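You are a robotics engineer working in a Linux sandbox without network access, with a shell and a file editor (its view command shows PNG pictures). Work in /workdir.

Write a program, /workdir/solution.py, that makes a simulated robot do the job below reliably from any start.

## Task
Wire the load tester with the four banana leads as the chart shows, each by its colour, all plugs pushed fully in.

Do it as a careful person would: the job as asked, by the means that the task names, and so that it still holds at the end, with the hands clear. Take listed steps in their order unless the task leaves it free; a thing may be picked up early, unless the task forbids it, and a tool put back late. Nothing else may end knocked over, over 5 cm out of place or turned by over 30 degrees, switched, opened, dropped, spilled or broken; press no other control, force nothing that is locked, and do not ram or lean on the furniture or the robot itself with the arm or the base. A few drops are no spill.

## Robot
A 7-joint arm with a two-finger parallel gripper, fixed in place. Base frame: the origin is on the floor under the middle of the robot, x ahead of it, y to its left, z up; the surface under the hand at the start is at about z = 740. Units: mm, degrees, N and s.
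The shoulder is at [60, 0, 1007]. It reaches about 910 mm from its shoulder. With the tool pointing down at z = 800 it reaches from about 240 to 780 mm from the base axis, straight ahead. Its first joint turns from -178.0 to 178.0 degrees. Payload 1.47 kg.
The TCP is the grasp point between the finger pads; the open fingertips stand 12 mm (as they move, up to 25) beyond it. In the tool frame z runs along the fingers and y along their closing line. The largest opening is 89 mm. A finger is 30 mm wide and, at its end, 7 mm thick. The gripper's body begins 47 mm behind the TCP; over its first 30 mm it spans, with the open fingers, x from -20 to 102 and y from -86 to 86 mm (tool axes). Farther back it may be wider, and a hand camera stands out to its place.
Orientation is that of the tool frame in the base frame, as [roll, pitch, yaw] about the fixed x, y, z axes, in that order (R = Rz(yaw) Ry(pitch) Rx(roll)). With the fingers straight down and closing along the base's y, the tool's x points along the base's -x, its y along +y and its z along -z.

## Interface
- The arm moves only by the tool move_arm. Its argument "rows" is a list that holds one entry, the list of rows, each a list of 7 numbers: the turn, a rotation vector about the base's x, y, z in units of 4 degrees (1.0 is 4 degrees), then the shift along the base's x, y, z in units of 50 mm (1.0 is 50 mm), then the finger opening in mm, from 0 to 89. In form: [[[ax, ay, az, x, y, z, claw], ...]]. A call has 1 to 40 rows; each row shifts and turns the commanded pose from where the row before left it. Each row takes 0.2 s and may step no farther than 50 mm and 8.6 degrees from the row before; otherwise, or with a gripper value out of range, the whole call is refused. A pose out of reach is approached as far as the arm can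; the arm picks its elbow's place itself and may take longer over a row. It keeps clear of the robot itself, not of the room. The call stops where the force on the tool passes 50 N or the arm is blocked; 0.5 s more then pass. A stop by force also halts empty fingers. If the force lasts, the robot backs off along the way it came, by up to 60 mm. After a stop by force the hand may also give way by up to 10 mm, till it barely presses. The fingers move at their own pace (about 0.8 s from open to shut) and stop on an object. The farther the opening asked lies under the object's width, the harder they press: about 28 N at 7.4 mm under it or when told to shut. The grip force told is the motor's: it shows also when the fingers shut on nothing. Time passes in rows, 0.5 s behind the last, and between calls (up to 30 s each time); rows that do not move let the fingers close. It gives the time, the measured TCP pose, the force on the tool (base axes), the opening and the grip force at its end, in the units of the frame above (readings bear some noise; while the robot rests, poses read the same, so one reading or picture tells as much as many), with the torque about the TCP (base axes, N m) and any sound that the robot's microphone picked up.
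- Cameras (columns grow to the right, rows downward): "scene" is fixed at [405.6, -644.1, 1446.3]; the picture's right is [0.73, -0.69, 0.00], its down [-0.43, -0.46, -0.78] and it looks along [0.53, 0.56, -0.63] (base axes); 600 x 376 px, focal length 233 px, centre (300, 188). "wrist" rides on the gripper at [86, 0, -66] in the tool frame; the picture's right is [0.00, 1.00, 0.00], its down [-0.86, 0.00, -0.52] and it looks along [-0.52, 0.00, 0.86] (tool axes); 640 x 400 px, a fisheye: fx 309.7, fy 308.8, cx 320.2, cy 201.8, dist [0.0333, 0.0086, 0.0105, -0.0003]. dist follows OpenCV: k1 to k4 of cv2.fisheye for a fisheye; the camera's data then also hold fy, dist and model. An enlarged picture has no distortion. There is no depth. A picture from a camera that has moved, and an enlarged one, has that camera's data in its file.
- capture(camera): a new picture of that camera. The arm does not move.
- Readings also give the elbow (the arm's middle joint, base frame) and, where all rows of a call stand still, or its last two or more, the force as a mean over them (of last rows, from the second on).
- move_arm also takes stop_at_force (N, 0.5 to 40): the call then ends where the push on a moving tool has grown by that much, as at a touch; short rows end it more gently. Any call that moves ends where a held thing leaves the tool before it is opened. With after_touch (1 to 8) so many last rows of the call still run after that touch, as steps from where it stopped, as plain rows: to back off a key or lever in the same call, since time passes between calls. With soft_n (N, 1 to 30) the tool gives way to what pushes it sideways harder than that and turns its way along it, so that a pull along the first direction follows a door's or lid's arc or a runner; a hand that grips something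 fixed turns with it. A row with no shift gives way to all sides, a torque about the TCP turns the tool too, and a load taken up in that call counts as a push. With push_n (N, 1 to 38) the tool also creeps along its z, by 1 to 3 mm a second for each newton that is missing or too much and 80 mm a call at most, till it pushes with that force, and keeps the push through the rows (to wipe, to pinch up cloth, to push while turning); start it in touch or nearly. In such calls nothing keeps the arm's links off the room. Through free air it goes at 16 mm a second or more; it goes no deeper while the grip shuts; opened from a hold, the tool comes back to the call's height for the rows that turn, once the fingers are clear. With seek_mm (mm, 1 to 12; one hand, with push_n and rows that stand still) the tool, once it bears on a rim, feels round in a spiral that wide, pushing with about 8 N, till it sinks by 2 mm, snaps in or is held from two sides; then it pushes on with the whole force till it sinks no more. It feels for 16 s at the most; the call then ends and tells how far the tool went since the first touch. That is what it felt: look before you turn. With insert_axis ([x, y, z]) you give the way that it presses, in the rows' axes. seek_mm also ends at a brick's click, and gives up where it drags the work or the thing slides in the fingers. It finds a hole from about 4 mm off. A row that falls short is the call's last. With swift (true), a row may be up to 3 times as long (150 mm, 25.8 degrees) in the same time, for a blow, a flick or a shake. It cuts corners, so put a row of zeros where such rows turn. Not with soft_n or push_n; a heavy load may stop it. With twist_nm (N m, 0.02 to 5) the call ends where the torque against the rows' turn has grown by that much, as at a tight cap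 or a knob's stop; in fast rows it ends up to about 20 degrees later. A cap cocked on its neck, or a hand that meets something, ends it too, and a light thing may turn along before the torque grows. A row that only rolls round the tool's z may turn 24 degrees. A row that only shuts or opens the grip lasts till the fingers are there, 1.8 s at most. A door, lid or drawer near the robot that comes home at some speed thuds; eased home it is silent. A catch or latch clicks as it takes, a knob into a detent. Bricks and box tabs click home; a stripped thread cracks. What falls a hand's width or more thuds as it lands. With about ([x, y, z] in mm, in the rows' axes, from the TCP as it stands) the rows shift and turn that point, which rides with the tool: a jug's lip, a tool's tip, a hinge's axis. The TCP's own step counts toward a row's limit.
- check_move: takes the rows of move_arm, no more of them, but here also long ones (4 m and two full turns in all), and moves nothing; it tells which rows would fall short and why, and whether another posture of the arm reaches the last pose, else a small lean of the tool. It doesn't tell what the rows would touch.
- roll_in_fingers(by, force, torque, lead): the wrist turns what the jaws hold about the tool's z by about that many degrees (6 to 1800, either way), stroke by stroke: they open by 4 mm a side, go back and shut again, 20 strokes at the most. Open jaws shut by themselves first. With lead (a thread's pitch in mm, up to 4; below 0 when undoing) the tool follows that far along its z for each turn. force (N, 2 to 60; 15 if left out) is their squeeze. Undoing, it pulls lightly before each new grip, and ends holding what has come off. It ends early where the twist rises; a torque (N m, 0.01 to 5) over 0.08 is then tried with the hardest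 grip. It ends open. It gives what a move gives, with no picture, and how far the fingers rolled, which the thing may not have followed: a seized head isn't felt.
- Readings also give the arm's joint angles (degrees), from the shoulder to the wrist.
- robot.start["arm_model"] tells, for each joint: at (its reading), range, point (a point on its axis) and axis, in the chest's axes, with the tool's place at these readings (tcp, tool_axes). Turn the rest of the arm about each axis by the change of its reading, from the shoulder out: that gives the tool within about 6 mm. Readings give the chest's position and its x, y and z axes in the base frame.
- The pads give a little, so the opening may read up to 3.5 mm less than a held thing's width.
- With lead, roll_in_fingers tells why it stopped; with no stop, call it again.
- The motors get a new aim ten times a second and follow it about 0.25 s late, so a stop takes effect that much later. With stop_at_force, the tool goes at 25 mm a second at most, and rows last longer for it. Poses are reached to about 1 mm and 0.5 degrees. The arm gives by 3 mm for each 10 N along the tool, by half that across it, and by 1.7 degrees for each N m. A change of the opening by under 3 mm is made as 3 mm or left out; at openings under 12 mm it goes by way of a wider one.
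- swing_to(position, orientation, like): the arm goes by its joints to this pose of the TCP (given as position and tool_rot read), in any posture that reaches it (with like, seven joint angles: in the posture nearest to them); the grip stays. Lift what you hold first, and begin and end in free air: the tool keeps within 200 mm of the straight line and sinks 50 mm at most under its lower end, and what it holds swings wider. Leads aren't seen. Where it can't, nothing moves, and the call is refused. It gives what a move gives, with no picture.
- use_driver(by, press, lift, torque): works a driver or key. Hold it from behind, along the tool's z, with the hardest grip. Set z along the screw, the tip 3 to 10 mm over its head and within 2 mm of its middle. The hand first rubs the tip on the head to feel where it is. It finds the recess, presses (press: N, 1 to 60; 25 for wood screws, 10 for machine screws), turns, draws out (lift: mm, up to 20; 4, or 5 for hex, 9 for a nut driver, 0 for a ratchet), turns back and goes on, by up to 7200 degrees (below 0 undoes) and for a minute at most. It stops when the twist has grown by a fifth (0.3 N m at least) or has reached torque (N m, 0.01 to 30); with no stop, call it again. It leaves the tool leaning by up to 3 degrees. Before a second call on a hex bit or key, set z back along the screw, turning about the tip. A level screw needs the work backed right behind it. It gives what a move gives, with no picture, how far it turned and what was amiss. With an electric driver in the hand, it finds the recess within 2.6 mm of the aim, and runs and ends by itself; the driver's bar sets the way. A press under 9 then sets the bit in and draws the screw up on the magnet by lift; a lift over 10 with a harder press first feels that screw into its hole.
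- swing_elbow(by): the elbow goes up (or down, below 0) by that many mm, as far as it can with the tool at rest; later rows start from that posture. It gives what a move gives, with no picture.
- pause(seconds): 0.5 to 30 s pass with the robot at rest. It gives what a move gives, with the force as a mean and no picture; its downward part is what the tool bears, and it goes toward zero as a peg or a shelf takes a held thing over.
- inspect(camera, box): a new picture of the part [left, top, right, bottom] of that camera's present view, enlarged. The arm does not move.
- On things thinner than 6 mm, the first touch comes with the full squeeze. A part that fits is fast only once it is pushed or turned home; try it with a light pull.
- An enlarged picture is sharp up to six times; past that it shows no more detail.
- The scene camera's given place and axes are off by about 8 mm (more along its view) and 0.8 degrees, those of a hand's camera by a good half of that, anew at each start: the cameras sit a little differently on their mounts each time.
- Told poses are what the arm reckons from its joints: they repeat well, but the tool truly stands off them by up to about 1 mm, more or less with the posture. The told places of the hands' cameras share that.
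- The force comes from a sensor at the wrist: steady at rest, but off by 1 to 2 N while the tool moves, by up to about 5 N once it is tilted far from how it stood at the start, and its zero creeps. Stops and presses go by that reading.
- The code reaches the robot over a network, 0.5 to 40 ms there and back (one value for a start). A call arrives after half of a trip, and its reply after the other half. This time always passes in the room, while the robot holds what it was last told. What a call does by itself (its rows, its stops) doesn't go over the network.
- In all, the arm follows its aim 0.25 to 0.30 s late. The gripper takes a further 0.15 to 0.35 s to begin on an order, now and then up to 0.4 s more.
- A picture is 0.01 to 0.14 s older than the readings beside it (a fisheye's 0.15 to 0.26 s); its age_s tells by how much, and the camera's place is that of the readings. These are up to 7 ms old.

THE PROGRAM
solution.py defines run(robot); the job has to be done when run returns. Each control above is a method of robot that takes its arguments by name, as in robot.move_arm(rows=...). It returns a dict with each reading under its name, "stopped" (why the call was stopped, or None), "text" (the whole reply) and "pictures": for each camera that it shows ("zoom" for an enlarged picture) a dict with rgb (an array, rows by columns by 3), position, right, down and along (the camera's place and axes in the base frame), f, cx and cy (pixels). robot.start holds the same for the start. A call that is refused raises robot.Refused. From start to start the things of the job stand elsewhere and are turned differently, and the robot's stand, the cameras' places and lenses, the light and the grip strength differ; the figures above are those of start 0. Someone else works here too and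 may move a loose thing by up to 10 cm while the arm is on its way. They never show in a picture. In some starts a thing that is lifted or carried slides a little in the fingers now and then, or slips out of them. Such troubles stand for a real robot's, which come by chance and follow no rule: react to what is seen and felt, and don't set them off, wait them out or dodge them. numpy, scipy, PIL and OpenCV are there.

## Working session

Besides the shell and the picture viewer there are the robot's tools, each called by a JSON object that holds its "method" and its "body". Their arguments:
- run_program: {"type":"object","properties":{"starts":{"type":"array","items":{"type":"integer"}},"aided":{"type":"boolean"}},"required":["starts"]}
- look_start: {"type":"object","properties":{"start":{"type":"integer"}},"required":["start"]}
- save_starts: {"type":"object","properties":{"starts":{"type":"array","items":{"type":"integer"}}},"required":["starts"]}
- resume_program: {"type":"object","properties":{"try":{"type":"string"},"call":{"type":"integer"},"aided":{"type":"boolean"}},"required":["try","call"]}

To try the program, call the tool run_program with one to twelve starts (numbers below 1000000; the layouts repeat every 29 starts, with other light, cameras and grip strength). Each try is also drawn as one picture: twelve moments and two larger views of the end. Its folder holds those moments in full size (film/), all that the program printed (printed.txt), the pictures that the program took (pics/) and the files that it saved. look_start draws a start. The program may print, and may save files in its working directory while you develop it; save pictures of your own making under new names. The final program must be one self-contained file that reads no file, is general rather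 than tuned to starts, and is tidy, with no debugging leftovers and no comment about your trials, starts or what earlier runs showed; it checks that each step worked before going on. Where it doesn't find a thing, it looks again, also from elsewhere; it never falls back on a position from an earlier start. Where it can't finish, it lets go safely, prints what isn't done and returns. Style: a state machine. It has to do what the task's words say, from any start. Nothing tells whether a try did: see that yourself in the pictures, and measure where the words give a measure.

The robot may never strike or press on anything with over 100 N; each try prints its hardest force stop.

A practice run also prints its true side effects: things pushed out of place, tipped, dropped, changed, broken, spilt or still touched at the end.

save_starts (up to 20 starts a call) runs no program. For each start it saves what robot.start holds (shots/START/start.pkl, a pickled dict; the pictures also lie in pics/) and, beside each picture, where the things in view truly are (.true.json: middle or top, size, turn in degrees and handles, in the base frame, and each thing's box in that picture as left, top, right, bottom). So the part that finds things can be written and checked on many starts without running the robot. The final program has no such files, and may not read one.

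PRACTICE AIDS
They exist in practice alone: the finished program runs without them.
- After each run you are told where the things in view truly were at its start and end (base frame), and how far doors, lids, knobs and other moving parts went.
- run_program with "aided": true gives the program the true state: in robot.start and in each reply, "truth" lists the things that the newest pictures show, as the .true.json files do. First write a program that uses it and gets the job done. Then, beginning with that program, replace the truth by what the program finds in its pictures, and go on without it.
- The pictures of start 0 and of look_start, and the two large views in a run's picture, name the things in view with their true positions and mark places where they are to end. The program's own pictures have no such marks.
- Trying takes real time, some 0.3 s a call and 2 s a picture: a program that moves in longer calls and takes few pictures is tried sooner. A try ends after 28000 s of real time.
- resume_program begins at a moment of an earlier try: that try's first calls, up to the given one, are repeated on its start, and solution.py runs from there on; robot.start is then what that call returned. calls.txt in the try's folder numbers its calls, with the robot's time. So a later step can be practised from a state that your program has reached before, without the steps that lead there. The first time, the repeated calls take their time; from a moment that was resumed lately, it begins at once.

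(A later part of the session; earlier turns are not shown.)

View /workdir/v/x.png

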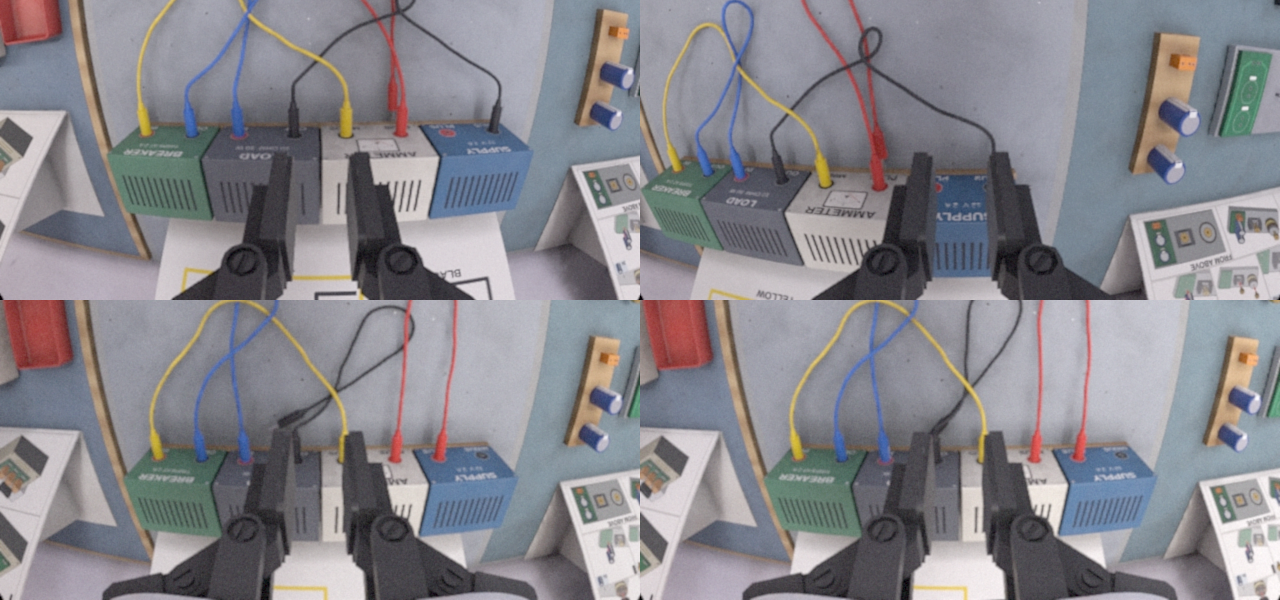

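```bash
cd /workdir && wc -l src/*.py && cat src/a_base.py
```

```text
  232 src/a_base.py
  154 src/b_tester.py
  169 src/c_plugs.py
   73 src/d_held.py
   92 src/e_plan.py
  540 src/f_job.py
    5 src/trace.py
   30 src/x_gather.py
   21 src/x_shape.py
 1316 total
"""Wire the load tester with the four banana leads as its chart shows.

Lengths are in mm, angles in degrees, forces in N. The tester's frame has its origin on the floor under the
middle of the front panel; u points into the panel, v along it to the left, z up.
"""
import itertools
from collections import Counter
from dataclasses import dataclass
from functools import lru_cache

import cv2
import numpy as np
from scipy import ndimage
from scipy.optimize import least_squares, minimize
from scipy.spatial.transform import Rotation

UP = np.array([0.0, 0.0, 1.0])
COLOURS = ("red", "yellow", "blue", "black")

# The tester: four modules in a row with two sockets each.
TABLE_Z = 740.0
SOCKET_HEIGHT = 40.0
TESTER_HEIGHT = 92.0
MODULE_V = (172.5, 57.5, -57.5, -172.5)
SOCKET_V = (202.5, 142.5, 87.5, 27.5, -27.5, -87.5, -142.5, -202.5)
RED_SOCKETS = (1, 2, 5, 7)

# A plug, along its axis from its middle.
PLUG_RADIUS = 6.0
PIN_TIP, BODY_FRONT, BODY_REAR, BOOT_END = 28.5, 11.0, -20.0, -28.0
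PIN_LENGTH = PIN_TIP - BODY_FRONT
CABLE_LENGTH = 400.0

# The hand.
FINGER_REACH = 25.4      # from the TCP to the tips of the nearly shut fingers
FINGER_HALF_WIDTH = 15.0
KNUCKLE = 17.0           # a finger's thickness at the height of the sockets
READY_OPENING = 20.0
GRASP_SPOTS = (-11.5, -15.0, -18.5, -24.0, -28.0)   # where along a plug the fingers may take it, the best first


# ---------------------------------------------------------------- geometry

def turn(axis, degrees):
    return Rotation.from_euler(axis, degrees, degrees=True).as_matrix()


def turn_by(vector):
    return Rotation.from_rotvec(np.radians(vector)).as_matrix()


def turn_between(start, goal):
    """The rotation vector that takes one orientation to another."""
    return np.degrees(Rotation.from_matrix(goal @ start.T).as_rotvec())


def hand_axes(heading, lean=0.0):
    """Fingers down and leaning forward, with the hand's camera behind them."""
    return turn("z", heading) @ turn("y", -lean) @ np.diag([-1.0, 1.0, -1.0])


def wrap(degrees):
    return (degrees + 180.0) % 360.0 - 180.0


def ramp(value, low, high):
    return np.clip((value - low) / (high - low), 0.0, 1.0)


def direction(degrees):
    return np.array([np.cos(np.radians(degrees)), np.sin(np.radians(degrees))])


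class Tester:
    """Where the tester stands; converts between its frame and the base frame."""

    def __init__(self, x, y, heading, table=TABLE_Z):
        self.origin = np.array([x, y, 0.0])
        self.heading = heading
        self.table = table
        self.axes = turn("z", heading)

    def world(self, u, v, z):
        return self.origin + np.stack(np.broadcast_arrays(u, v, z), -1) @ self.axes.T

    def local(self, point):
        return (point - self.origin) @ self.axes

    def socket(self, index):
        return self.world(0.0, SOCKET_V[index], self.table + SOCKET_HEIGHT)


class View:
    """A picture with its camera. `mount` corrects the told camera: a turn and a shift in its own axes."""

    def __init__(self, picture, mount=np.zeros(6), on_hand=True):
        self.picture = picture
        self.on_hand = on_hand
        self.rgb = picture["rgb"]
        told = np.array([picture["right"], picture["down"], picture["along"]], float).T
        self.axes = told @ turn_by(mount[:3])
        self.place = np.array(picture["position"], float) + told @ mount[3:]
        self.focal = np.array([picture["f"], picture.get("fy", picture["f"])])
        self.centre = np.array([picture["cx"], picture["cy"]])
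        self.fisheye = picture.get("model") == "fisheye"

    def pixels(self, points):
        seen = (points - self.place) @ self.axes
        flat, depth = seen[..., :2], seen[..., 2:]
        if self.fisheye:
            radius = np.maximum(np.linalg.norm(flat, axis=-1, keepdims=True), 1e-9)
            angle = np.arctan2(radius, depth)
            bent = angle * np.polyval([*self.picture["dist"][::-1], 1.0], angle ** 2)
            return flat / radius * bent * self.focal + self.centre
        return flat / np.maximum(depth, 1e-6) * self.focal + self.centre

    def shows(self, points):
        """Whether points are inside the picture and clear of the nearly shut fingers."""
        seen = (points - self.place) @ self.axes
        size = np.array(self.rgb.shape[1::-1])
        pixels = self.pixels(points)
        inside = (seen[..., 2] > 20) & ((pixels > 0) & (pixels < size - 1)).all(-1)
        if self.on_hand:
            below = seen[..., 1] - 0.11 * seen[..., 2]
            inside &= (below < 0) | (np.abs(seen[..., 0]) > 0.2 * seen[..., 2] + 0.7 * below)
        return inside

    def sample(self, points, image=None):
        """The picture's colours (or those of an image made from it) at a grid of points in the room."""
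        image = self.rgb.astype(np.float32) if image is None else image
        return cv2.remap(image, self.pixels(points).astype(np.float32), None, cv2.INTER_LINEAR)


# ---------------------------------------------------------------- the arm

class Kinematics:
    """The arm's own model, used to choose a posture in which the wrist can turn freely at the tester."""

    def __init__(self, start):
        model = start["arm_model"]
        chest = np.array(start["chest position"])
        self.zero = np.array(model["at"])
        self.axis = np.array(model["axis"]) / np.linalg.norm(model["axis"], axis=1)[:, None]
        self.point = np.array(model["point"]) + chest
        self.tcp = np.array(model["tcp"]) + chest
        self.tool = np.array(model["tool_axes"]).T
        self.limits = np.array(model["range"]) + [5.0, -5.0]

    def forward(self, joints):
        axes, shift = np.eye(3), np.zeros(3)
        for step, point in zip(turn_by(self.axis * (joints - self.zero)[:, None]), self.point):
            shift = shift + axes @ (point - step @ point)
            axes = axes @ step
        return axes @ self.tcp + shift, axes @ self.tool

    def posture(self, position, axes):
        """Joint angles for a pose, with the elbow up and the last joint on its positive side, and their miss."""
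        def miss(joints):
            place, turned = self.forward(joints)
            return np.r_[place - position, 5 * turn_between(axes, turned),
                         0.01 * joints[2], 0.002 * (joints[6] - 90)]
        guess = [np.degrees(np.arctan2(position[1], position[0] - self.point[1, 0])), 25, 0, 100, 0, 50, 130]
        low, high = self.limits.T.copy()
        low[3] = 15.0
        fit = least_squares(miss, np.clip(guess, low + 1, high - 1), bounds=(low, high), max_nfev=60)
        return fit.x, np.linalg.norm(fit.fun[:6])


class Arm:
    """Moves to absolute poses by keeping track of the commanded one."""

    def __init__(self, robot):
        self.robot = robot
        self.opening = min(89.0, robot.start["grip_width"])
        self.mount = np.zeros(6)
        self.take(robot.start)
        self.aim, self.aim_axes = self.position, self.axes

    def take(self, reply):
        self.position = np.array(reply["position"], float)
        self.axes = turn("xyz", reply["tool_rot"])
        self.force = np.array(reply.get("mean force", reply["force"]), float)
        self.width = reply["grip_width"]
        self.joints = np.array(reply["joint angles"], float)
        self.stopped = reply.get("stopped")
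        self.snapped = any(line.startswith("heard") and ("snap" in line or "click" in line)
                           for line in reply.get("text", "").splitlines())

    def move(self, position=None, axes=None, opening=None, step=30.0, rest=0, **options):
        """A straight move followed by `rest` still rows. Returns whether it ran to its end."""
        position = self.aim if position is None else position
        axes = self.aim_axes if axes is None else axes
        self.opening = self.opening if opening is None else opening
        shift, swing = position - self.aim, turn_between(self.aim_axes, axes)
        count = int(np.ceil(np.clip(max(np.linalg.norm(shift) / step, np.linalg.norm(swing) / 7), 1, 40 - rest)))
        row = [*map(float, swing / count / 4), *map(float, shift / count / 50), float(self.opening)]
        self.take(self.robot.move_arm(rows=[[row] * count + [[0.0] * 6 + row[6:]] * rest], **options))
        if self.stopped or "push_n" in options:
            self.aim, self.aim_axes = self.position, self.axes
        else:
            self.aim, self.aim_axes = position, axes
        trace("   move", position.round(1), "err", (self.position - position).round(1), turn_between(axes, self.axes).round(1), "F", self.force, "w", self.width, "J", self.joints[[2, 5, 6]], (self.stopped or "")[:70], "SNAP" * self.snapped)
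        return not self.stopped

    def arrived(self):
        """Whether the arm stands where it was told to."""
        return not self.stopped and np.linalg.norm(self.aim - self.position) < 4

    def creep(self, position, axes, force, step=5.0):
        """A slow move that ends at a touch. Returns whether it got there; one stop alone may be noise."""
        return any(self.move(position, axes, step=step, stop_at_force=force) for _ in range(2)) and self.arrived()

    def settle(self, position, axes):
        """Moves to a pose and trims the command until the arm reads that pose."""
        self.move(position, axes, step=15, rest=1)
        for _ in range(3):
            if self.stopped or not 0.45 < np.linalg.norm(position - self.position) < 4:
                break
            self.move(self.aim + 0.8 * (position - self.position),
                      turn_by(0.8 * turn_between(self.axes, axes)) @ self.aim_axes, rest=1)

    def swing(self, position, axes, joints):
        orientation = Rotation.from_matrix(axes).as_euler("xyz", degrees=True)
        self.take(self.robot.swing_to(position=position.tolist(), orientation=orientation.tolist(),
                                      like=joints.tolist()))
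        self.aim, self.aim_axes = (self.position, self.axes) if self.stopped else (position, axes)

    def look(self, box=None):
        """A picture of the hand's camera, or an enlarged part of it."""
        if box is None:
            return View(self.robot.capture(camera="wrist")["pictures"]["wrist"], self.mount)
        return View(self.robot.inspect(camera="wrist", box=box)["pictures"]["zoom"], self.mount)
```

```bash
cd /workdir && cat src/c_plugs.py
```

```text
# ---------------------------------------------------------------- seeing the leads

@dataclass
class Plug:
    """A plug on the table: its middle (u, v) and where its pin points, 0 being at the panel."""
    colour: str
    place: np.ndarray
    angle: float
    score: float

    def point(self, along, across=0.0):
        return self.place + along * direction(self.angle) + across * direction(self.angle + 90)

    def distance(self, points):
        """How near points come to the stretch of the plug that the fingers need."""
        along, across = offsets(points, self.point(GRASP_SPOTS[0]), self.angle)
        return np.hypot(np.maximum(np.abs(along) - FINGER_HALF_WIDTH + 10, 0), across).min(initial=np.inf)


def offsets(points, place, angle):
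    return (points - place) @ direction(angle), (points - place) @ direction(angle + 90)


def count_within(points, place, angle, half_length, half_width):
    along, across = offsets(points, place, angle)
    return np.count_nonzero((np.abs(along) < half_length) & (np.abs(across) < half_width))


def strip(along, across):
    """Sample points of a rectangle beside a plug's axis and of its mirror image."""
    grid = np.stack(np.meshgrid(np.linspace(*along), np.linspace(*across)), -1).reshape(-1, 2)
    return np.vstack([grid, grid * [1, -1]])


class TableMap:
    """The leads as seen from straight above, drawn at a height over the table."""

    BODY = strip((-18, 9, 10), (1.3, 4.2, 2))
    BOOT = strip((-27, -22, 3), (0.6, 1.6, 2))
    FLANKS = strip((-28, 12, 11), (8.5, 10.5, 2))
    AHEAD = strip((16, 24, 4), (1.3, 4.2, 2))
    CABLE = strip((-22, -6, 9), (0.3, 1.0, 2))
    BESIDE_CABLE = strip((-22, -6, 9), (5.0, 7.0, 2))
    RIM = np.vstack([strip((-19, 10, 20), (4.4, 5.6, 3)), strip((7.5, 11, 6), (0.5, 4, 4)),
                     strip((-20, -16.5, 6), (4.6, 5.6, 3))])
    HALO = np.vstack([strip((-19, 10, 20), (6.4, 7.6, 3)), strip((12.5, 16, 6), (0.5, 4, 4)),
                      strip((-25, -21.5, 6), (4.6, 5.6, 3))])

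    def __init__(self, view, tester, low, high, cell, height=PLUG_RADIUS):
        self.low, self.cell = np.array(low, float), cell
        self.camera = tester.local(view.place) - (tester.table + height) * UP
        u, v = np.meshgrid(*(np.arange(a, b, cell) for a, b in zip(low, high)), indexing="ij")
        points = tester.world(u, v, tester.table + height)
        self.shown = view.shows(points) & ((u < -8) | (np.abs(v) > 240))
        self.rgb = view.sample(points) + 1
        mat = np.median(self.rgb[self.shown], axis=0) if self.shown.any() else np.full(3, 128.0)
        light = np.where(self.shown, (self.rgb / mat).mean(2), 1.0).astype(np.float32)
        small = cv2.resize(light, None, fx=cell / 4, fy=cell / 4, interpolation=cv2.INTER_AREA)
        around = cv2.resize(ndimage.percentile_filter(small, 65, size=11), light.shape[::-1])
        along_panel = cv2.resize(ndimage.percentile_filter(small, 65, size=(1, 21)), light.shape[::-1])
        light = np.where(u > -40, np.minimum(around, along_panel), around)
        shares = colour_shares(self.rgb / mat / np.clip(light, 0.4, 1.5)[..., None])
        self.leads = {colour: self.thin_parts(share * self.shown) for colour, share in shares.items()}
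        self.any_lead = np.minimum(sum(self.leads.values()), 1)
        self.bridged = {colour: np.maximum(own, 0.6 * self.any_lead) for colour, own in self.leads.items()}

    def thin_parts(self, share):
        """Drops specks and things far too broad for a lead."""
        broad = ndimage.uniform_filter(share, int(36 / self.cell), mode="nearest") > 0.8
        blobs, _ = ndimage.label(share > 0.3)
        keep = np.bincount(blobs.ravel()) * self.cell ** 2 > 20
        return share * keep[blobs] * ~ndimage.maximum_filter(broad, int(44 / self.cell))

    def read(self, image, places):
        return ndimage.map_coordinates(image, np.moveaxis((places - self.low) / self.cell, -1, 0), order=1)

    def cover(self, image, shape, poses):
        """The mean of an image over a shape laid at each pose (u, v, angle)."""
        cos, sin = direction(poses[..., 2:])
        return self.read(image, np.stack([poses[..., :1] + shape[:, 0] * cos - shape[:, 1] * sin,
                                          poses[..., 1:2] + shape[:, 0] * sin + shape[:, 1] * cos], -1)).mean(-1)

    def follow(self, colour, place, angle):
        """How clearly a cable comes up to a place from about an angle, and the angle that fits best."""
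        poses = np.array([[*place, angle + bend] for bend in range(-45, 46, 3)])
        fits = (self.cover(self.bridged[colour], self.CABLE, poses)
                - self.cover(self.leads[colour], self.BESIDE_CABLE, poses))
        return fits.max(), poses[fits.argmax(), 2]

    def cable(self, plug):
        """Spots along a plug's cable: how far behind its middle, where, and the cable's angle there."""
        place, angle = plug.point(BOOT_END + 3), plug.angle
        for along in np.arange(BOOT_END - 7, -170, -10):
            clarity, angle = self.follow(plug.colour, place, angle)
            if clarity < 0.3:
                return
            place = place - 10 * direction(angle)
            yield along, place, angle

    def plugs(self, colour):
        """Everything that looks like a lying plug of this colour, the clearest first."""
        own, filled = self.leads[colour], self.bridged[colour]
        thick = cv2.GaussianBlur(own, (0, 0), 4 / self.cell)
        peaks = np.argwhere((thick > 0.55) & (thick == ndimage.maximum_filter(thick, size=int(9 / self.cell))))
        angle, slide, side = np.meshgrid(np.arange(-180, 180, 6.0), np.arange(-10, 20, 2.0), [-2.0, 0.0, 2.0])
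        shifts = np.moveaxis(slide * direction(angle) + side * direction(angle + 90), 0, -1)
        found = []
        for peak in peaks[np.argsort(-thick[tuple(peaks.T)])]:
            seed = self.low + peak * self.cell
            poses = np.concatenate([seed + shifts, angle[..., None]], -1).reshape(-1, 3)
            score = (self.cover(filled, self.BODY, poses) - 0.5 * self.cover(own, self.FLANKS, poses)
                     + 0.2 * (self.cover(filled, self.BOOT, poses) - 1) - 0.25 * self.cover(own, self.AHEAD, poses))
            best = poses[score.argmax()]
            plug = Plug(colour, best[:2], best[2], score.max())
            hidden = 1 - self.cover(self.shown.astype(float), self.FLANKS, best)
            plug.score -= 0.3 * ramp(len(list(self.cable(plug))), 4, 0) + 0.5 * hidden
            found.append(plug)
        plugs = []
        for plug in sorted(found, key=lambda plug: -plug.score):
            if plug.score > 0.5 and all(np.linalg.norm(plug.point(-4.5) - kept.point(-4.5)) > 11 for kept in plugs):
                plugs.append(plug)
        return plugs

    def refine(self, plug):
        """The plug's pose fitted to its outline."""
        outline = cv2.GaussianBlur(self.leads[plug.colour], (0, 0), 0.5 / self.cell)
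        start = np.r_[plug.place, plug.angle]
        fit = minimize(lambda pose: self.cover(outline, self.HALO, pose) - self.cover(outline, self.RIM, pose),
                       start, method="Nelder-Mead",
                       options={"initial_simplex": np.vstack([start, start + np.diag([1.0, 1.0, 3.0])]),
                                "xatol": 0.02, "fatol": 1e-4})
        return Plug(plug.colour, fit.x[:2], wrap(fit.x[2]), plug.score)

    def obstacles(self, colour, plug, raised):
        """Where the lead of a colour may be, leaving out `plug` itself. Its height is not seen, so each dot gives
        several places along its line of sight; a `raised` lead hangs from a socket."""
        dots = self.low + self.cell * np.argwhere(self.leads[colour] > 0.5)
        along, across = offsets(dots, plug.place, plug.angle)
        beside = (along > -45) & (along < 17) & (np.abs(across) < 11.5)
        if colour == plug.colour:
            dots = dots[~beside]
        elif colour == "black":
            dots = dots[~(beside & ((np.abs(across) > 4) | (along < BODY_REAR) | (along > BODY_FRONT)))]
        lowest = np.interp(dots[:, :1], [-130, -50], [-4, 25 if raised else -4])
        highest = np.interp(dots[:, :1], [-230, -90], [6, 36 if raised else 6])
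        return np.vstack([dots - (dots - self.camera[:2]) * height / self.camera[2]
                          for height in np.linspace(lowest, highest, 3)])

    def seat_gap(self, colour, socket):
        """How far the plug in a socket stands out, from where its shoulder is; None if no plug is there."""
        middles = SOCKET_V[socket] + np.arange(-4, 4.1, 0.25)
        poses = np.c_[np.full_like(middles, -22.0), middles, np.zeros_like(middles)]
        own = self.leads[colour]
        body = self.cover(own, strip((-6, 6, 7), (2.5, 5.5, 4)), poses)
        middle = middles[np.argmax(body - self.cover(own, strip((-6, 6, 7), (6.5, 9.5, 4)), poses))]
        if body.max() < 0.4:
            return None
        gaps = np.arange(-3, 18, 0.25)
        edge = np.c_[np.linspace(0.25, 5, 10), np.zeros(10)]
        steps = []
        for side in (-4.7, 4.7):
            poses = np.c_[BODY_REAR - BODY_FRONT - gaps, np.full_like(gaps, middle + side), np.zeros_like(gaps)]
            step = self.cover(self.any_lead, edge, poses) - self.cover(self.any_lead, -edge, poses)
            steps.append((step.max(), gaps[step.argmax()]))
        trace("seat", socket, colour, "body", body.max().round(2), "side", middle - SOCKET_V[socket], np.round(steps, 2).tolist())
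        clear = [gap for step, gap in steps if step > 0.6] or [max(steps)[1]]
        return np.mean(clear) if np.ptp(clear) < 2 else min(clear)
```

```bash
cd /workdir && cat src/e_plan.py src/trace.py b.sh ed.py
```

```text
# ---------------------------------------------------------------- planning

@dataclass
class Grip:
    """How the fingers take a lead on the table: where along it, at which place and hand angle, how wide open,
    and whether the wrong way round."""
    along: float
    place: np.ndarray
    angle: float
    opening: float
    reverse: bool


def seated_outlines(sockets):
    """Points (u, v) around the plugs in these sockets."""
    corners = ((-5, PLUG_RADIUS), (-18, PLUG_RADIUS), (BODY_REAR - BODY_FRONT, PLUG_RADIUS), (BOOT_END - BODY_FRONT, 3))
    return np.array([(u, SOCKET_V[socket] + side * half) for socket in sockets
                     for u, half in corners for side in (-1, 1)]).reshape(-1, 2)


def cable_course(ends):
    """The likely course of a cable between its ends, each a place and the way in which the cable leaves it."""
    (start, out), (end, back) = ends if len(ends) == 2 else ends * 2
    t = np.linspace(0, 1, 80)[:, None]
    for reach in np.arange(60, 330, 15):
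        course = ((1 - t) ** 3 * start + 3 * t * (1 - t) ** 2 * (start + reach * out)
                  + 3 * t ** 2 * (1 - t) * (end + reach * back) + t ** 3 * end)
        if np.linalg.norm(np.diff(course, axis=0), axis=1).sum() > 0.95 * CABLE_LENGTH:
            break
    return course


def next_move(loose, wiring, filled, clearances, failures):
    """The (plug, socket) to do first, in the order that buries and drags the fewest loose plugs.
    `clearances` gives for each plug how near each lead now lies to it."""
    def socket_end(socket):
        return np.array([BOOT_END - BODY_FRONT, SOCKET_V[socket]]), direction(180)

    @lru_cache(None)
    def course(colour, moves):
        sockets = [s for s in filled if wiring[s] == colour] + list(dict(moves).values())
        lying = [plug for i, plug in enumerate(loose) if plug.colour == colour and i not in dict(moves)]
        return cable_course([socket_end(s) for s in sockets]
                            + [(plug.point(BOOT_END), -direction(plug.angle)) for plug in lying])

    @lru_cache(None)
    def burial(i, colour, moves):
        if not moves:
            return ramp(clearances[i][colour], 30, 14)
        cable = course(colour, moves)[:60 if colour == loose[i].colour else None]
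        bodies = seated_outlines(socket for _, socket in moves)
        return ramp(loose[i].distance(cable), 34, 14) + 0.6 * ramp(loose[i].distance(bodies), 34, 26)

    @lru_cache(None)
    def effort(i, socket, own_moves):
        place = socket_end(socket)[0]
        drag = sum(1.5 * ramp(np.linalg.norm(plug.place - place), 180, 330) for k, plug in enumerate(loose)
                   if k != i and plug.colour == loose[i].colour and not own_moves)
        return drag + 0.3 * (np.linalg.norm(loose[i].place - place) / 300) ** 2

    @lru_cache(None)
    def best(moves):
        by_colour = {colour: frozenset(m for m in moves if wiring[m[1]] == colour) for colour in COLOURS}
        options = []
        for i, socket in itertools.product(range(len(loose)), range(len(wiring))):
            colour = loose[i].colour
            if wiring[socket] == colour and socket not in filled and not any(i == k or socket == s for k, s in moves):
                cost = sum(burial(i, *lead) for lead in by_colour.items()) + effort(i, socket, by_colour[colour])
                cost += 0.0 if moves else 0.4 * failures[colour]
                options.append((cost + best(moves | {(i, socket)})[0], [(i, socket)] + best(moves | {(i, socket)})[1]))
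        return min(options, default=(0.0, []))

    cost, moves = best(frozenset())
    trace("plan", round(cost, 2), [(loose[i].colour, int(loose[i].place[1]), s) for i, s in moves])
    return loose[moves[0][0]], moves[0][1]


def landing_offset(obstacles, place, angle, room, variant):
    """Where beside a buried plug the shut fingers can come down, to sweep the cables off it from there."""
    options = []
    for along, across in itertools.product(np.arange(-48, 49, 12), np.arange(-36, 37, 4)):
        offset = along * direction(angle) + across * direction(angle + 90)
        if room(place + offset):
            hits = count_within(obstacles, place + offset, angle, FINGER_HALF_WIDTH + 3, 10)
            options.append((30 * np.log1p(hits) + np.hypot(along, across) - 0.2 * along, tuple(offset)))
    distinct = []
    for _, offset in sorted(options):
        if all(np.linalg.norm(np.subtract(offset, other)) > 20 for other in distinct):
            distinct.append(offset)
    return np.array(distinct[variant % min(3, len(distinct))] if distinct else (0.0, 0.0))


def trace(*items):
    with open("log.txt", "a") as log:
        print(*items, file=log)
cd /workdir; python3 build.py ${1:-dev} a_base b_tester c_plugs d_held e_plan f_job && python3 -c "import solution"
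def sub(p,old,new):
    s=open(p).read(); assert s.count(old)==1,(p,old,s.count(old)); open(p,'w').write(s.replace(old,new))
def between(p,a,b,new):
    s=open(p).read(); assert s.count(a)==1,(p,a,s.count(a)); i=s.index(a); j=s.index(b,i); open(p,'w').write(s[:i]+new+s[j:])
A,B,C,D,E,F=['src/'+n+'.py' for n in 'a_base b_tester c_plugs d_held e_plan f_job'.split()]
```

```bash
cd /workdir && cat src/f_job.py
```

```text
# ---------------------------------------------------------------- the job

class Job:
    """A state machine: each state does one step, checks it and returns the next state."""

    MAX_PICKS = 36
    LOOKOUTS = ((-120, 0, 260), (-70, 0, 260), (-110, 170, 220), (-110, -170, 220))

    def __init__(self, robot):
        self.robot = robot
        self.arm = Arm(robot)
        self.kinematics = Kinematics(robot.start)
        self.tester = None
        self.sightings = []
        self.wiring = None
        self.filled = set()            # sockets that hold a plug
        self.home = set()              # sockets whose plug was seen fully in
        self.presses = Counter()
        self.failures = Counter()
        self.picks = 0
        self.mirages = []              # supposed plugs that a close look did not bear out
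        self.towed = []                # places where a cable has been taken
        self.overview = None
        self.plug = self.socket = self.hold = self.hole = self.gap = None
        self.eye = None                # the camera's place in the tool frame
        self.table_felt = None
        self.aims = 0                  # tries at the present socket with the present hold
        self.rim_hits = 0

    def run(self):
        state = self.find_tester
        try:
            while state:
                trace("==", state.__name__)
                state = state()
        except self.robot.Refused as refusal:
            print("A move was refused:", refusal)
            self.let_go()
        self.report()

    # ---- helpers

    def pose(self, place, height, angle=0.0, lean=0.0):
        """A pose of the TCP at a place (u, v) and a height over the table."""
        return (self.tester.world(*place, self.tester.table + height),
                hand_axes(self.tester.heading + angle, lean))

    def rise(self, height):
        lift = self.tester.table + height - self.arm.position[2]
        if lift > 5:
            self.arm.move(self.arm.position + lift * UP, step=25)

    def travel(self, place, height, angle=0.0, lean=0.0):
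        """Goes to a pose above the tester's height, from wherever the hand is."""
        self.rise(120)
        self.arm.move(*self.pose(place, height, angle, lean), opening=READY_OPENING, step=45, rest=2)

    def swing_to(self, position, axes):
        """Goes to a pose in the posture that leaves the joints the most play."""
        joints, miss = self.kinematics.posture(position, axes)
        if miss > 2:
            return False
        try:
            self.arm.swing(position, axes, joints)
        except self.robot.Refused:
            return False
        trace("SWING", self.arm.joints)
        return self.arm.move(opening=READY_OPENING, rest=4)

    def tip_pose(self, place, clearance, angle, lean):
        """The pose with the pads' lower ends over a place, their lowest corner a clearance over the table."""
        cos, sin = direction(lean)
        return self.pose(place - 20 * sin * direction(angle),
                         clearance + FINGER_REACH * cos + FINGER_HALF_WIDTH * sin, angle, lean)

    def has_room(self, place, angle, opening=READY_OPENING):
        """Whether the hand can reach down to the table here, turned so, clear of the tester and its plugs."""
        cos, sin = direction(angle)
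        outline = np.array([[21, 56], [3, 57 + 0.45 * opening], [-110, 30]])
        if place[0] + (outline @ [cos, abs(sin)]).max() > -4:
            return False
        x, y, _ = self.tester.world(*place, 0.0) - self.kinematics.point[1]
        wrist_turn = wrap(self.tester.heading - np.degrees(np.arctan2(y, x))) + angle
        return wrist_turn > -13 and angle < 176 and not count_within(
            seated_outlines(self.filled), place - 2 * direction(angle), angle,
            FINGER_HALF_WIDTH + 4.5, opening / 2 + KNUCKLE + 2)

    def lean_to_reach(self, grip):
        for lean in (5.0, 9.0, 13.0):
            if self.kinematics.posture(*self.pose(grip.place, 45, grip.angle, lean))[1] < 0.5:
                break
        return lean

    def easiest_grip(self, spots, effort):
        """The grip with room that is least askew and takes the least further effort; None if there is none.
        Closing fingers turn what lies askew between them."""
        options = []
        for (along, place, heading), reverse, skew in itertools.product(spots, (False, True), range(-40, 41, 4)):
            grip = Grip(along, place, (heading + 180 * reverse + skew + 90) % 360 - 90,
                        READY_OPENING + 34 * abs(direction(skew)[1]), reverse)
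            if self.has_room(place, grip.angle, grip.opening):
                options.append((abs(skew) + effort(grip), grip))
        return min(options, key=lambda option: option[0])[1] if options else None

    def plug_grip(self, plug):
        return self.easiest_grip([(along, plug.point(along), plug.angle) for along in GRASP_SPOTS],
                                 lambda grip: 36 * grip.reverse + np.interp(grip.along, [-28, -24, -18.5, -11.5],
                                                                            [40, 36, 10, 0]))

    def cable_grip(self, plug):
        """A grip on a plug's cable where no other cable lies under the fingers."""
        spots = list(self.overview.cable(plug)) if self.trust(plug) > 0.6 else []
        dots = np.vstack(list(self.obstacles(self.overview, plug).values()))
        for _, place, _ in spots:
            dots = dots[np.linalg.norm(dots - place, axis=1) > 8]

        def effort(grip):
            hits = count_within(dots, grip.place, grip.angle, FINGER_HALF_WIDTH + 2, grip.opening / 2 + 9)
            tried = sum(np.linalg.norm(grip.place - place) < 15 for place in self.towed)
            return 12 * np.log1p(hits) - 0.3 * grip.along + 0.1 * abs(grip.angle) + 30 * tried

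        return self.easiest_grip(spots, effort)

    def touch_down(self, grip, lean):
        """Lowers the open fingers till they touch; tells how high over the table they then stand."""
        arm = self.arm
        above = self.tip_pose(grip.place, 15, grip.angle, lean)
        if np.linalg.norm((arm.position - above[0])[:2]) < 6 and arm.creep(*above, force=8):
            arm.settle(*above)
            for force in (3, 4):
                arm.move(arm.aim - 20 * UP, step=2, stop_at_force=force)
                if arm.position[2] < above[0][2] - 14:
                    break
        stand = arm.position[2] - above[0][2] + 15
        trace("stand", round(stand, 1))
        arm.move(arm.position + (1.0 if stand < 2.2 else 0.3) * UP)
        return stand

    def obstacles(self, table, plug):
        return {colour: table.obstacles(colour, plug, any(self.wiring[s] == colour for s in self.filled))
                for colour in COLOURS}

    def trust(self, plug):
        """A plug's score, less where it may be a seated plug or has misled before; 0 off the bench."""
        if plug.place[0] < -280 or abs(plug.place[1]) > 385:
            return 0.0
        doubts = [mirage.place for mirage in self.mirages if mirage.colour == plug.colour]
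        doubts += [(-20, SOCKET_V[socket]) for socket in self.filled if self.wiring[socket] == plug.colour]
        return plug.score - 0.25 * sum(np.linalg.norm(plug.place - place) < 18 for place in doubts)

    def holding(self):
        return 9.5 < self.arm.width < 13.5

    def start_over(self):
        """Counts a failed try at the present plug and goes back to the survey with empty fingers."""
        trace("FAILED", self.plug.colour, self.arm.width)
        self.failures[self.plug.colour] += 1
        self.arm.move(self.arm.position, opening=max(READY_OPENING, self.arm.opening), rest=3)
        return self.survey

    def take_anew(self):
        """Gives up the present hold; what is still in the fingers is laid down, not dropped."""
        if self.arm.width < 1.5:
            return self.start_over()
        self.failures[self.plug.colour] += 1
        return self.set_down

    def aim_tip(self, target):
        """The pose that holds the plug square to the panel with its tip at a point."""
        axes = self.tester.axes @ self.hold.axes.T
        return target - axes @ self.hold.tip(), axes

    def tip_depth(self):
        return self.tester.local(self.arm.position + self.arm.axes @ self.hold.tip())[0]

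    def push_step(self, advance, load, axes):
        """One step into the panel that gives way sideways and makes up for the arm's sag."""
        inward = self.tester.axes[:, 0]
        sideways = load - inward * (load @ inward)
        self.arm.move(self.arm.aim + advance * (inward + 0.2 * UP) + 0.3 * sideways,
                      turn_by(0.7 * turn_between(self.arm.axes, axes)) @ self.arm.aim_axes, rest=2)

    def push_home(self, zero, axes, strongest):
        """Pushes until the plug has snapped in and sits on its stop. Tells "home", "rim" or "short"."""
        inward = self.tester.axes[:, 0]
        outcome, snapped = "short", False
        for _ in range(45):
            load = self.arm.force - zero
            push, depth = -load @ inward, self.tip_depth()
            snapped |= self.arm.snapped
            trace("  push", self.tester.local(self.arm.position + self.arm.axes @ self.hold.tip()).round(1), (load @ self.tester.axes).round(1), "SNAP" * self.arm.snapped)
            if snapped and push > 19 and depth > PIN_LENGTH - 0.7:
                outcome = "home"
            elif push > 7 and depth < 2.5 or push > 18 and depth < 6:
                outcome = "rim"
            if outcome != "short" or push > strongest or depth > PIN_LENGTH + 6:
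                break
            self.push_step(2.2 if push < 6 else 1.8, load, axes)
        trace("OUTCOME", self.socket, outcome, round(depth, 1), round(push))
        self.arm.move(self.arm.position + 0.5 * inward, axes, rest=2)
        return outcome

    def release(self):
        self.arm.move(opening=READY_OPENING, rest=3)
        self.arm.move(self.arm.aim + 50 * UP - 8 * self.tester.axes[:, 0], step=15)

    def let_go(self):
        try:
            self.arm.move(self.arm.position, self.arm.axes, opening=max(READY_OPENING, self.arm.opening), rest=4)
            if self.tester:
                self.rise(200)
        except self.robot.Refused as refusal:
            print("Could not lift the hand:", refusal)

    def report(self):
        if self.wiring is None:
            print("Not done: the " + ("chart could not be read." if self.tester else "tester was not found."))
            return
        for socket, colour in enumerate(self.wiring):
            if socket not in self.home:
                state = "was not seen fully in" if socket in self.filled else "is not plugged in"
                print(f"Not done: the {colour} plug for socket {socket + 1} from the left {state}.")
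        if len(self.home) == len(self.wiring):
            print("All eight plugs are fully in.")

    # ---- states

    def find_tester(self):
        """Guesses the tester's place from afar and confirms it from above; looks around if that fails."""
        pictures = self.robot.start["pictures"]
        views = [View(pictures["scene"], on_hand=False), View(pictures["wrist"])]
        tried = []
        for bearing in (45, 0, 90, -45, 135, -90):
            rough = next(guess for guess in tester_guesses(views)
                         if all(np.linalg.norm(guess.origin - origin) > 30 for origin in tried))
            tried.append(rough.origin)
            if self.swing_to(rough.world(-190.0, 0.0, TABLE_Z + 340), hand_axes(rough.heading, 10)):
                views.append(self.arm.look())
                tester = match_red_sockets(views[-1], rough)
                self.sightings = sight_sockets(views[-1], tester, 7) if tester else []
                if len(self.sightings) >= 5:
                    self.tester = adjust(self.sightings, tester)[0]
                    return self.read_chart
            if self.swing_to(np.r_[420 * direction(bearing), TABLE_Z + 380], hand_axes(bearing + 20, 10)):
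                views.append(self.arm.look())
        return None

    def read_chart(self):
        for place, height, lean in (((-100, 0), 300, 33), ((-70, 0), 320, 30), ((-110, 40), 330, 28)):
            self.travel(place, height, lean=lean)
            self.wiring = read_wiring(self.arm.look([130, 90, 510, 270]), self.tester)
            if self.wiring:
                return self.calibrate
        return None

    def calibrate(self):
        """Sights the sockets from several sides, which fixes both the tester and the camera's mount."""
        for place, height, angle, lean in (((-90, 0), 140, 0, 20), ((-60, -20), 135, 0, -8),
                                           ((-60, -20), 135, 70, 0), ((-60, -20), 135, -10, 5)):
            self.travel(place, height, angle, lean)
            self.sightings += sight_sockets(self.arm.look(), self.tester, 7)
            self.tester, self.arm.mount, miss = adjust(self.sightings, self.tester)
            trace("FIT", np.round([*self.tester.origin[:2], self.tester.heading, self.tester.table], 3).tolist(), self.arm.mount.round(3).tolist(), round(miss, 2))
        return self.survey if miss < 1.5 else self.leave

    def survey(self):
        """Finds the loose plugs and picks the one to do next."""
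        wanted = Counter(colour for socket, colour in enumerate(self.wiring) if socket not in self.filled)
        self.picks += 1
        if not wanted or self.picks > self.MAX_PICKS:
            return self.verify
        for u, v, height in self.LOOKOUTS:
            self.travel((u, v), height, lean=-10)
            if abs(self.arm.joints[2]) > 35:
                self.swing_to(*self.pose((u, v), height, lean=-10))
            self.overview = TableMap(self.arm.look(), self.tester, (-400, -400), (30, 400), 1.0)
            loose = [self.overview.refine(plug) for colour, count in wanted.items()
                     for plug in sorted(self.overview.plugs(colour), key=self.trust, reverse=True)[:count]
                     if self.trust(plug) > 0.4]
            trace("loose", [(p.colour, p.place.round().tolist(), round(p.angle), round(float(p.score), 2)) for p in loose])
            loose = [plug for plug in loose if self.plug_grip(plug) or self.cable_grip(plug)]
            if loose:
                clearances = [{colour: plug.distance(dots)
                               for colour, dots in self.obstacles(self.overview, plug).items()} for plug in loose]
                self.plug, self.socket = next_move(loose, self.wiring, self.filled, clearances, self.failures)
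                stuck = self.failures[self.plug.colour] % 4 == 3
                return self.grasp if self.plug_grip(self.plug) and not stuck else self.tow
        return self.verify

    def tow(self):
        """Pulls a hemmed-in or buried plug into the open by its cable."""
        arm = self.arm
        grip = self.cable_grip(self.plug)
        trace("TOW", grip)
        if grip:
            self.towed.append(grip.place)
            lean = self.lean_to_reach(grip)
            self.travel(grip.place, 125, grip.angle, lean)
            arm.move(*self.tip_pose(grip.place, 52, grip.angle, lean), opening=grip.opening)
            if self.touch_down(grip, lean) < 5.5:
                arm.move(opening=0.0, rest=3)
                away = grip.place - self.plug.place
                goal = grip.place + 35 * away / np.linalg.norm(away) - [45 * ramp(grip.place[0], -150, -100), 0]
                goal = np.clip(goal, (-240, -280), (grip.place[0], 280))
                trace("TOW width", arm.width, goal.round())
                arm.creep(*self.tip_pose(goal, 7, grip.angle, lean), force=6)
        return self.start_over()

    def look_closely(self):
        """The chosen plug measured from near by and the cables around it; None if it is not there."""
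        grip = self.plug_grip(self.plug)
        lean = self.lean_to_reach(grip) - 5
        self.travel(self.plug.point(-5) + (15 - 2 * lean) * direction(grip.angle), 125, grip.angle, lean)
        place = self.plug.place
        table = TableMap(self.arm.look([190, 20, 450, 280]), self.tester, place - 75, place + 75, 0.5)
        near = [plug for plug in table.plugs(self.plug.colour)
                if np.linalg.norm(plug.place - place) < 25 and plug.score > 0.58]
        if not near:
            return None
        plug = table.refine(min(near, key=lambda plug: np.linalg.norm(plug.place - place)))
        trace("plug", plug.colour, plug.place.round(1), round(plug.angle, 1), round(plug.score, 2))
        return plug, np.vstack(list(self.obstacles(table, plug).values()))

    def sweep(self, grip, lean, obstacles):
        """Pushes the cables off a plug with shut fingers that pass just over it. Gives the way they came."""
        arm = self.arm
        offset = landing_offset(obstacles, grip.place, grip.angle, lambda spot: self.has_room(spot, grip.angle, 0.0),
                                self.failures[self.plug.colour])
        trace("SWEEP", offset.round())
        over_plug = 2 * PLUG_RADIUS + 1.2
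        arm.move(*self.tip_pose(grip.place + offset, 60, grip.angle, lean), opening=0.0, rest=3)
        arm.creep(*self.tip_pose(grip.place + offset, over_plug, grip.angle, lean), force=5)
        position, _ = self.tip_pose(grip.place, over_plug, grip.angle, lean)
        arm.move(np.r_[position[:2], arm.position[2]], step=4, stop_at_force=10)
        arm.move(opening=grip.opening, rest=4)
        return offset

    def grasp(self):
        """Takes the plug by its body and draws it clear of the cables and plugs above it."""
        arm = self.arm
        seen = self.look_closely()
        if seen is None:
            self.mirages.append(self.plug)
            return self.start_over()
        plug, obstacles = seen
        grip = self.plug_grip(plug)
        if grip is None:
            return self.tow
        self.plug = plug
        lean = self.lean_to_reach(grip)
        back = plug.point(PIN_TIP)[0] + 44
        hits = count_within(obstacles, grip.place, grip.angle, FINGER_HALF_WIDTH + 2, grip.opening / 2 + 8)
        trace("grasp at", grip.along, "angle", round(grip.angle), "REVERSE" * grip.reverse, "lean", lean, "opening", round(grip.opening), "hits", hits)
        if hits > 12:
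            offset = self.sweep(grip, lean, obstacles)
            back = max(back, min(60.0, 25 - min(0.0, offset @ direction(plug.angle)), grip.place[0] + 210))
        else:
            arm.move(*self.tip_pose(grip.place, 52, grip.angle, lean), opening=grip.opening)
        stand = self.touch_down(grip, lean)
        if stand > 5.5:
            return self.start_over()
        arm.move(opening=0.0, rest=3)
        if not self.holding():
            return self.start_over()
        self.table_felt = self.tester.table + (stand if stand < 2.2 else 0.0)
        level = turn("z", self.tester.heading + grip.angle + 180 * grip.reverse)
        middle = self.tester.world(*grip.place, self.table_felt + PLUG_RADIUS) - grip.along * level[:, 0]
        self.hold = Hold(arm.axes.T @ (middle - arm.position) * [1, 0, 1], arm.axes.T @ level)
        self.aims = self.rim_hits = 0
        if back > 0:
            way = level[:, 0] + self.tester.axes[:, 0] * (1.0 if abs(plug.angle) < 70 else 3.0)
            arm.move(arm.aim + 8 * UP - back * way / np.linalg.norm(way), step=10)
        firm = not grip.reverse and grip.along > BODY_REAR and stand < 2.2 and lean < 10
        return self.carry if firm else self.set_down

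    def carry(self):
        """Lifts the plug over the others and brings it before its socket."""
        arm = self.arm
        position, axes = self.aim_tip(self.tester.socket(self.socket) - 32 * self.tester.axes[:, 0] + 24 * UP)
        for goal, turned, step in ((np.r_[arm.aim[:2], position[2]], None, 15), (position, axes, 20)):
            if not (arm.move(goal, turned, step=step) and self.holding()):
                return self.take_anew()
        return self.align

    def align(self):
        """Sees pin and socket in one picture through the gap between the fingers."""
        arm = self.arm
        self.aims += 1
        socket = self.tester.socket(self.socket) + (self.table_felt - self.tester.table) * UP
        for standoff in (16.5, 14.5, 19, 16) if self.aims <= 5 else ():
            arm.move(*self.aim_tip(socket - standoff * self.tester.axes[:, 0]), step=10, rest=2)
            if not self.holding():
                break
            view = arm.look([254, 228, 386, 360])
            hold, clarity = fit_hold(view, arm.position, arm.axes, self.hold)
            hole, roundness = find_socket(view, self.tester, socket, 4, 5.0)
            trace("ALIGN", self.socket, "tip", self.tester.local(arm.position + arm.axes @ hold.tip()).round(1), "hole", self.tester.local(hole).round(1), round(roundness, 2), "felt z", socket[2].round(1), "hold", hold.middle.round(1))
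            if clarity < 0.52:
                continue
            tipped = np.linalg.norm(turn_between(self.hold.axes, hold.axes))
            self.hold = hold
            if not hold.fit_to_plug_in():
                break
            if roundness > 0.5 and tipped < 3:
                self.hole = hole + (0.4, 1.0, -0.4, 0.4, 0.4)[self.rim_hits] * UP
                self.eye = arm.axes.T @ (view.place - arm.position)
                return self.feel
        return self.take_anew()

    def feel(self):
        """Touches the panel above the hole with the pin, as the picture does not tell how far off its tip is."""
        arm = self.arm
        inward = self.tester.axes[:, 0]
        position, axes = self.aim_tip(self.hole - 8 * inward + 9 * UP)
        arm.move(position, axes, step=10, rest=3)
        zero = arm.force
        arm.move(position + 20 * inward, step=1.5, stop_at_force=3)
        arm.move(arm.aim + 0.8 * inward, rest=2)
        while (zero - arm.force) @ inward < 1.5:
            if self.tip_depth() > 12 or not self.holding() or not arm.move(arm.aim + inward, rest=2):
                arm.move(position, step=5)
                return self.take_anew()
        error = self.tip_depth()
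        trace("FEEL", round(error, 1), round((zero - arm.force) @ inward, 1))
        sight = self.hold.tip() - self.eye
        self.hold = Hold(self.hold.middle - sight * error / (inward @ arm.axes @ sight), self.hold.axes)
        arm.move(arm.position - 4 * inward, step=4)
        return self.insert if abs(error) < 3 else self.align

    def insert(self):
        """Leads the pin into the hole and pushes it home."""
        arm = self.arm
        inward = self.tester.axes[:, 0]
        position, axes = self.aim_tip(self.hole - 4 * inward)
        arm.settle(position, axes)
        arm.move(rest=3)
        zero = arm.force
        arm.move(arm.aim + 9 * inward, step=1.5, stop_at_force=3)
        if self.rim_hits >= 2 and self.tip_depth() < 2.5:
            arm.move(rest=3, push_n=5, seek_mm=4, insert_axis=inward.tolist())
            arm.move(axes=axes)
        arm.move(rest=2)
        outcome = self.push_home(zero, axes, strongest=34) if self.holding() else "rim"
        if outcome == "rim":
            self.rim_hits += 1
            arm.move(arm.aim - 10 * inward, step=4)
            return self.align
        self.release()
        self.filled.add(self.socket)
        return self.survey if outcome == "home" else self.check_seat

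    def set_down(self):
        """Lays a badly held plug on a free spot, pointing at the panel, to take it anew."""
        arm = self.arm
        reverse = self.hold.axes[0, 0] > 0
        here = self.tester.local(arm.position)[:2]
        leads = self.obstacles(self.overview, self.plug)
        dots = np.vstack(list(leads.values()))
        spots = []
        for u, v, angle in itertools.product(range(-170, -69, 15), range(-230, 231, 10), (0, 20, -12)):
            turned = (angle + 180 * reverse + 90) % 360 - 90
            spot = np.array([u, v], float)
            if np.linalg.norm(spot - here) < 150 and self.has_room(spot, turned) and self.has_room(spot, angle):
                hits = count_within(dots, spot + 8 * direction(angle), angle, 32, 24)
                far = max(0.0, np.linalg.norm(self.tester.world(u, v, 0.0)) - 700)
                spots.append((25 * np.log1p(hits) + 0.4 * np.linalg.norm(spot - here) + abs(angle) + far, u, v, turned))
        _, u, v, turned = min(spots, default=(0, min(here[0], -80), here[1], 175 * reverse))
        trace("SET DOWN", u, v, turned)
        lean = np.clip(np.degrees(np.arcsin(self.hold.axes[2, 0])) * (-1 if reverse else 1), 0, 13)
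        if here[0] > -60:
            arm.move(arm.aim - 10 * self.tester.axes[:, 0], step=10)
        self.rise(80)
        arm.move(*self.tip_pose(np.array([u, v]), 55, turned, lean), step=20)
        arm.creep(*self.tip_pose(np.array([u, v]), 1.0, turned, lean), force=3, step=4)
        arm.move(arm.position + UP, opening=READY_OPENING, rest=4)
        return self.survey

    def seat_gaps(self, sockets):
        """How far the plugs in neighbouring sockets stand out, seen from above."""
        v = np.mean([SOCKET_V[socket] for socket in sockets])
        self.travel((-25, v), 140, lean=3)
        view = self.arm.look([225, 60, 415, 250])
        table = TableMap(view, self.tester, (-75, v - 55), (0, v + 55), 0.25, SOCKET_HEIGHT)
        return {socket: table.seat_gap(self.wiring[socket], socket) for socket in sockets}

    def needs_press(self, socket, gap, doubted=False):
        """Books a socket as home or empty; tells whether its plug needs a further push."""
        pressed = self.presses[socket]
        if gap is None:
            self.filled.discard(socket)
        elif gap < (2.2 if pressed else 1.0) and (pressed or not doubted):
            self.home.add(socket)
        elif pressed < 3:
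            self.socket, self.gap = socket, gap
            return True
        return False

    def check_seat(self):
        gap = self.seat_gaps([self.socket])[self.socket]
        return self.press_home if self.needs_press(self.socket, gap, doubted=True) else self.survey

    def press_home(self):
        """Sets the fingers around the plug's boot, so that they push on its shoulder and cannot slide."""
        arm = self.arm
        self.presses[self.socket] += 1
        level = hand_axes(0, 5).T
        self.hold = Hold(level @ [FINGER_HALF_WIDTH - BODY_REAR, 0, 0] + [0, 0, 17], level)
        depth = PIN_LENGTH - self.gap - 3
        position, axes = self.aim_tip(self.tester.socket(self.socket) + depth * self.tester.axes[:, 0])
        arm.move(position + 30 * UP, axes)
        if arm.creep(position, axes, force=6):
            arm.settle(position, axes)
            arm.move(rest=3)
            zero = arm.force
            arm.move(opening=7.5, rest=3)
            trace("PRESS width", arm.width)
            self.push_home(zero, axes, strongest=28 + 6 * min(self.presses[self.socket], 2))
        self.release()
        return self.check_seat

    def verify(self):
        """Looks at every plug in the panel once more."""
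        count = len(self.filled)
        self.home.clear()
        for module in range(len(MODULE_V)):
            sockets = [socket for socket in (2 * module, 2 * module + 1) if socket in self.filled]
            for socket, gap in (self.seat_gaps(sockets) if sockets else {}).items():
                if self.needs_press(socket, gap):
                    return self.press_home
        return self.survey if len(self.filled) < count else self.leave

    def leave(self):
        self.travel((-130, 0), 270)
        return None


def run(robot):
    Job(robot).run()
```

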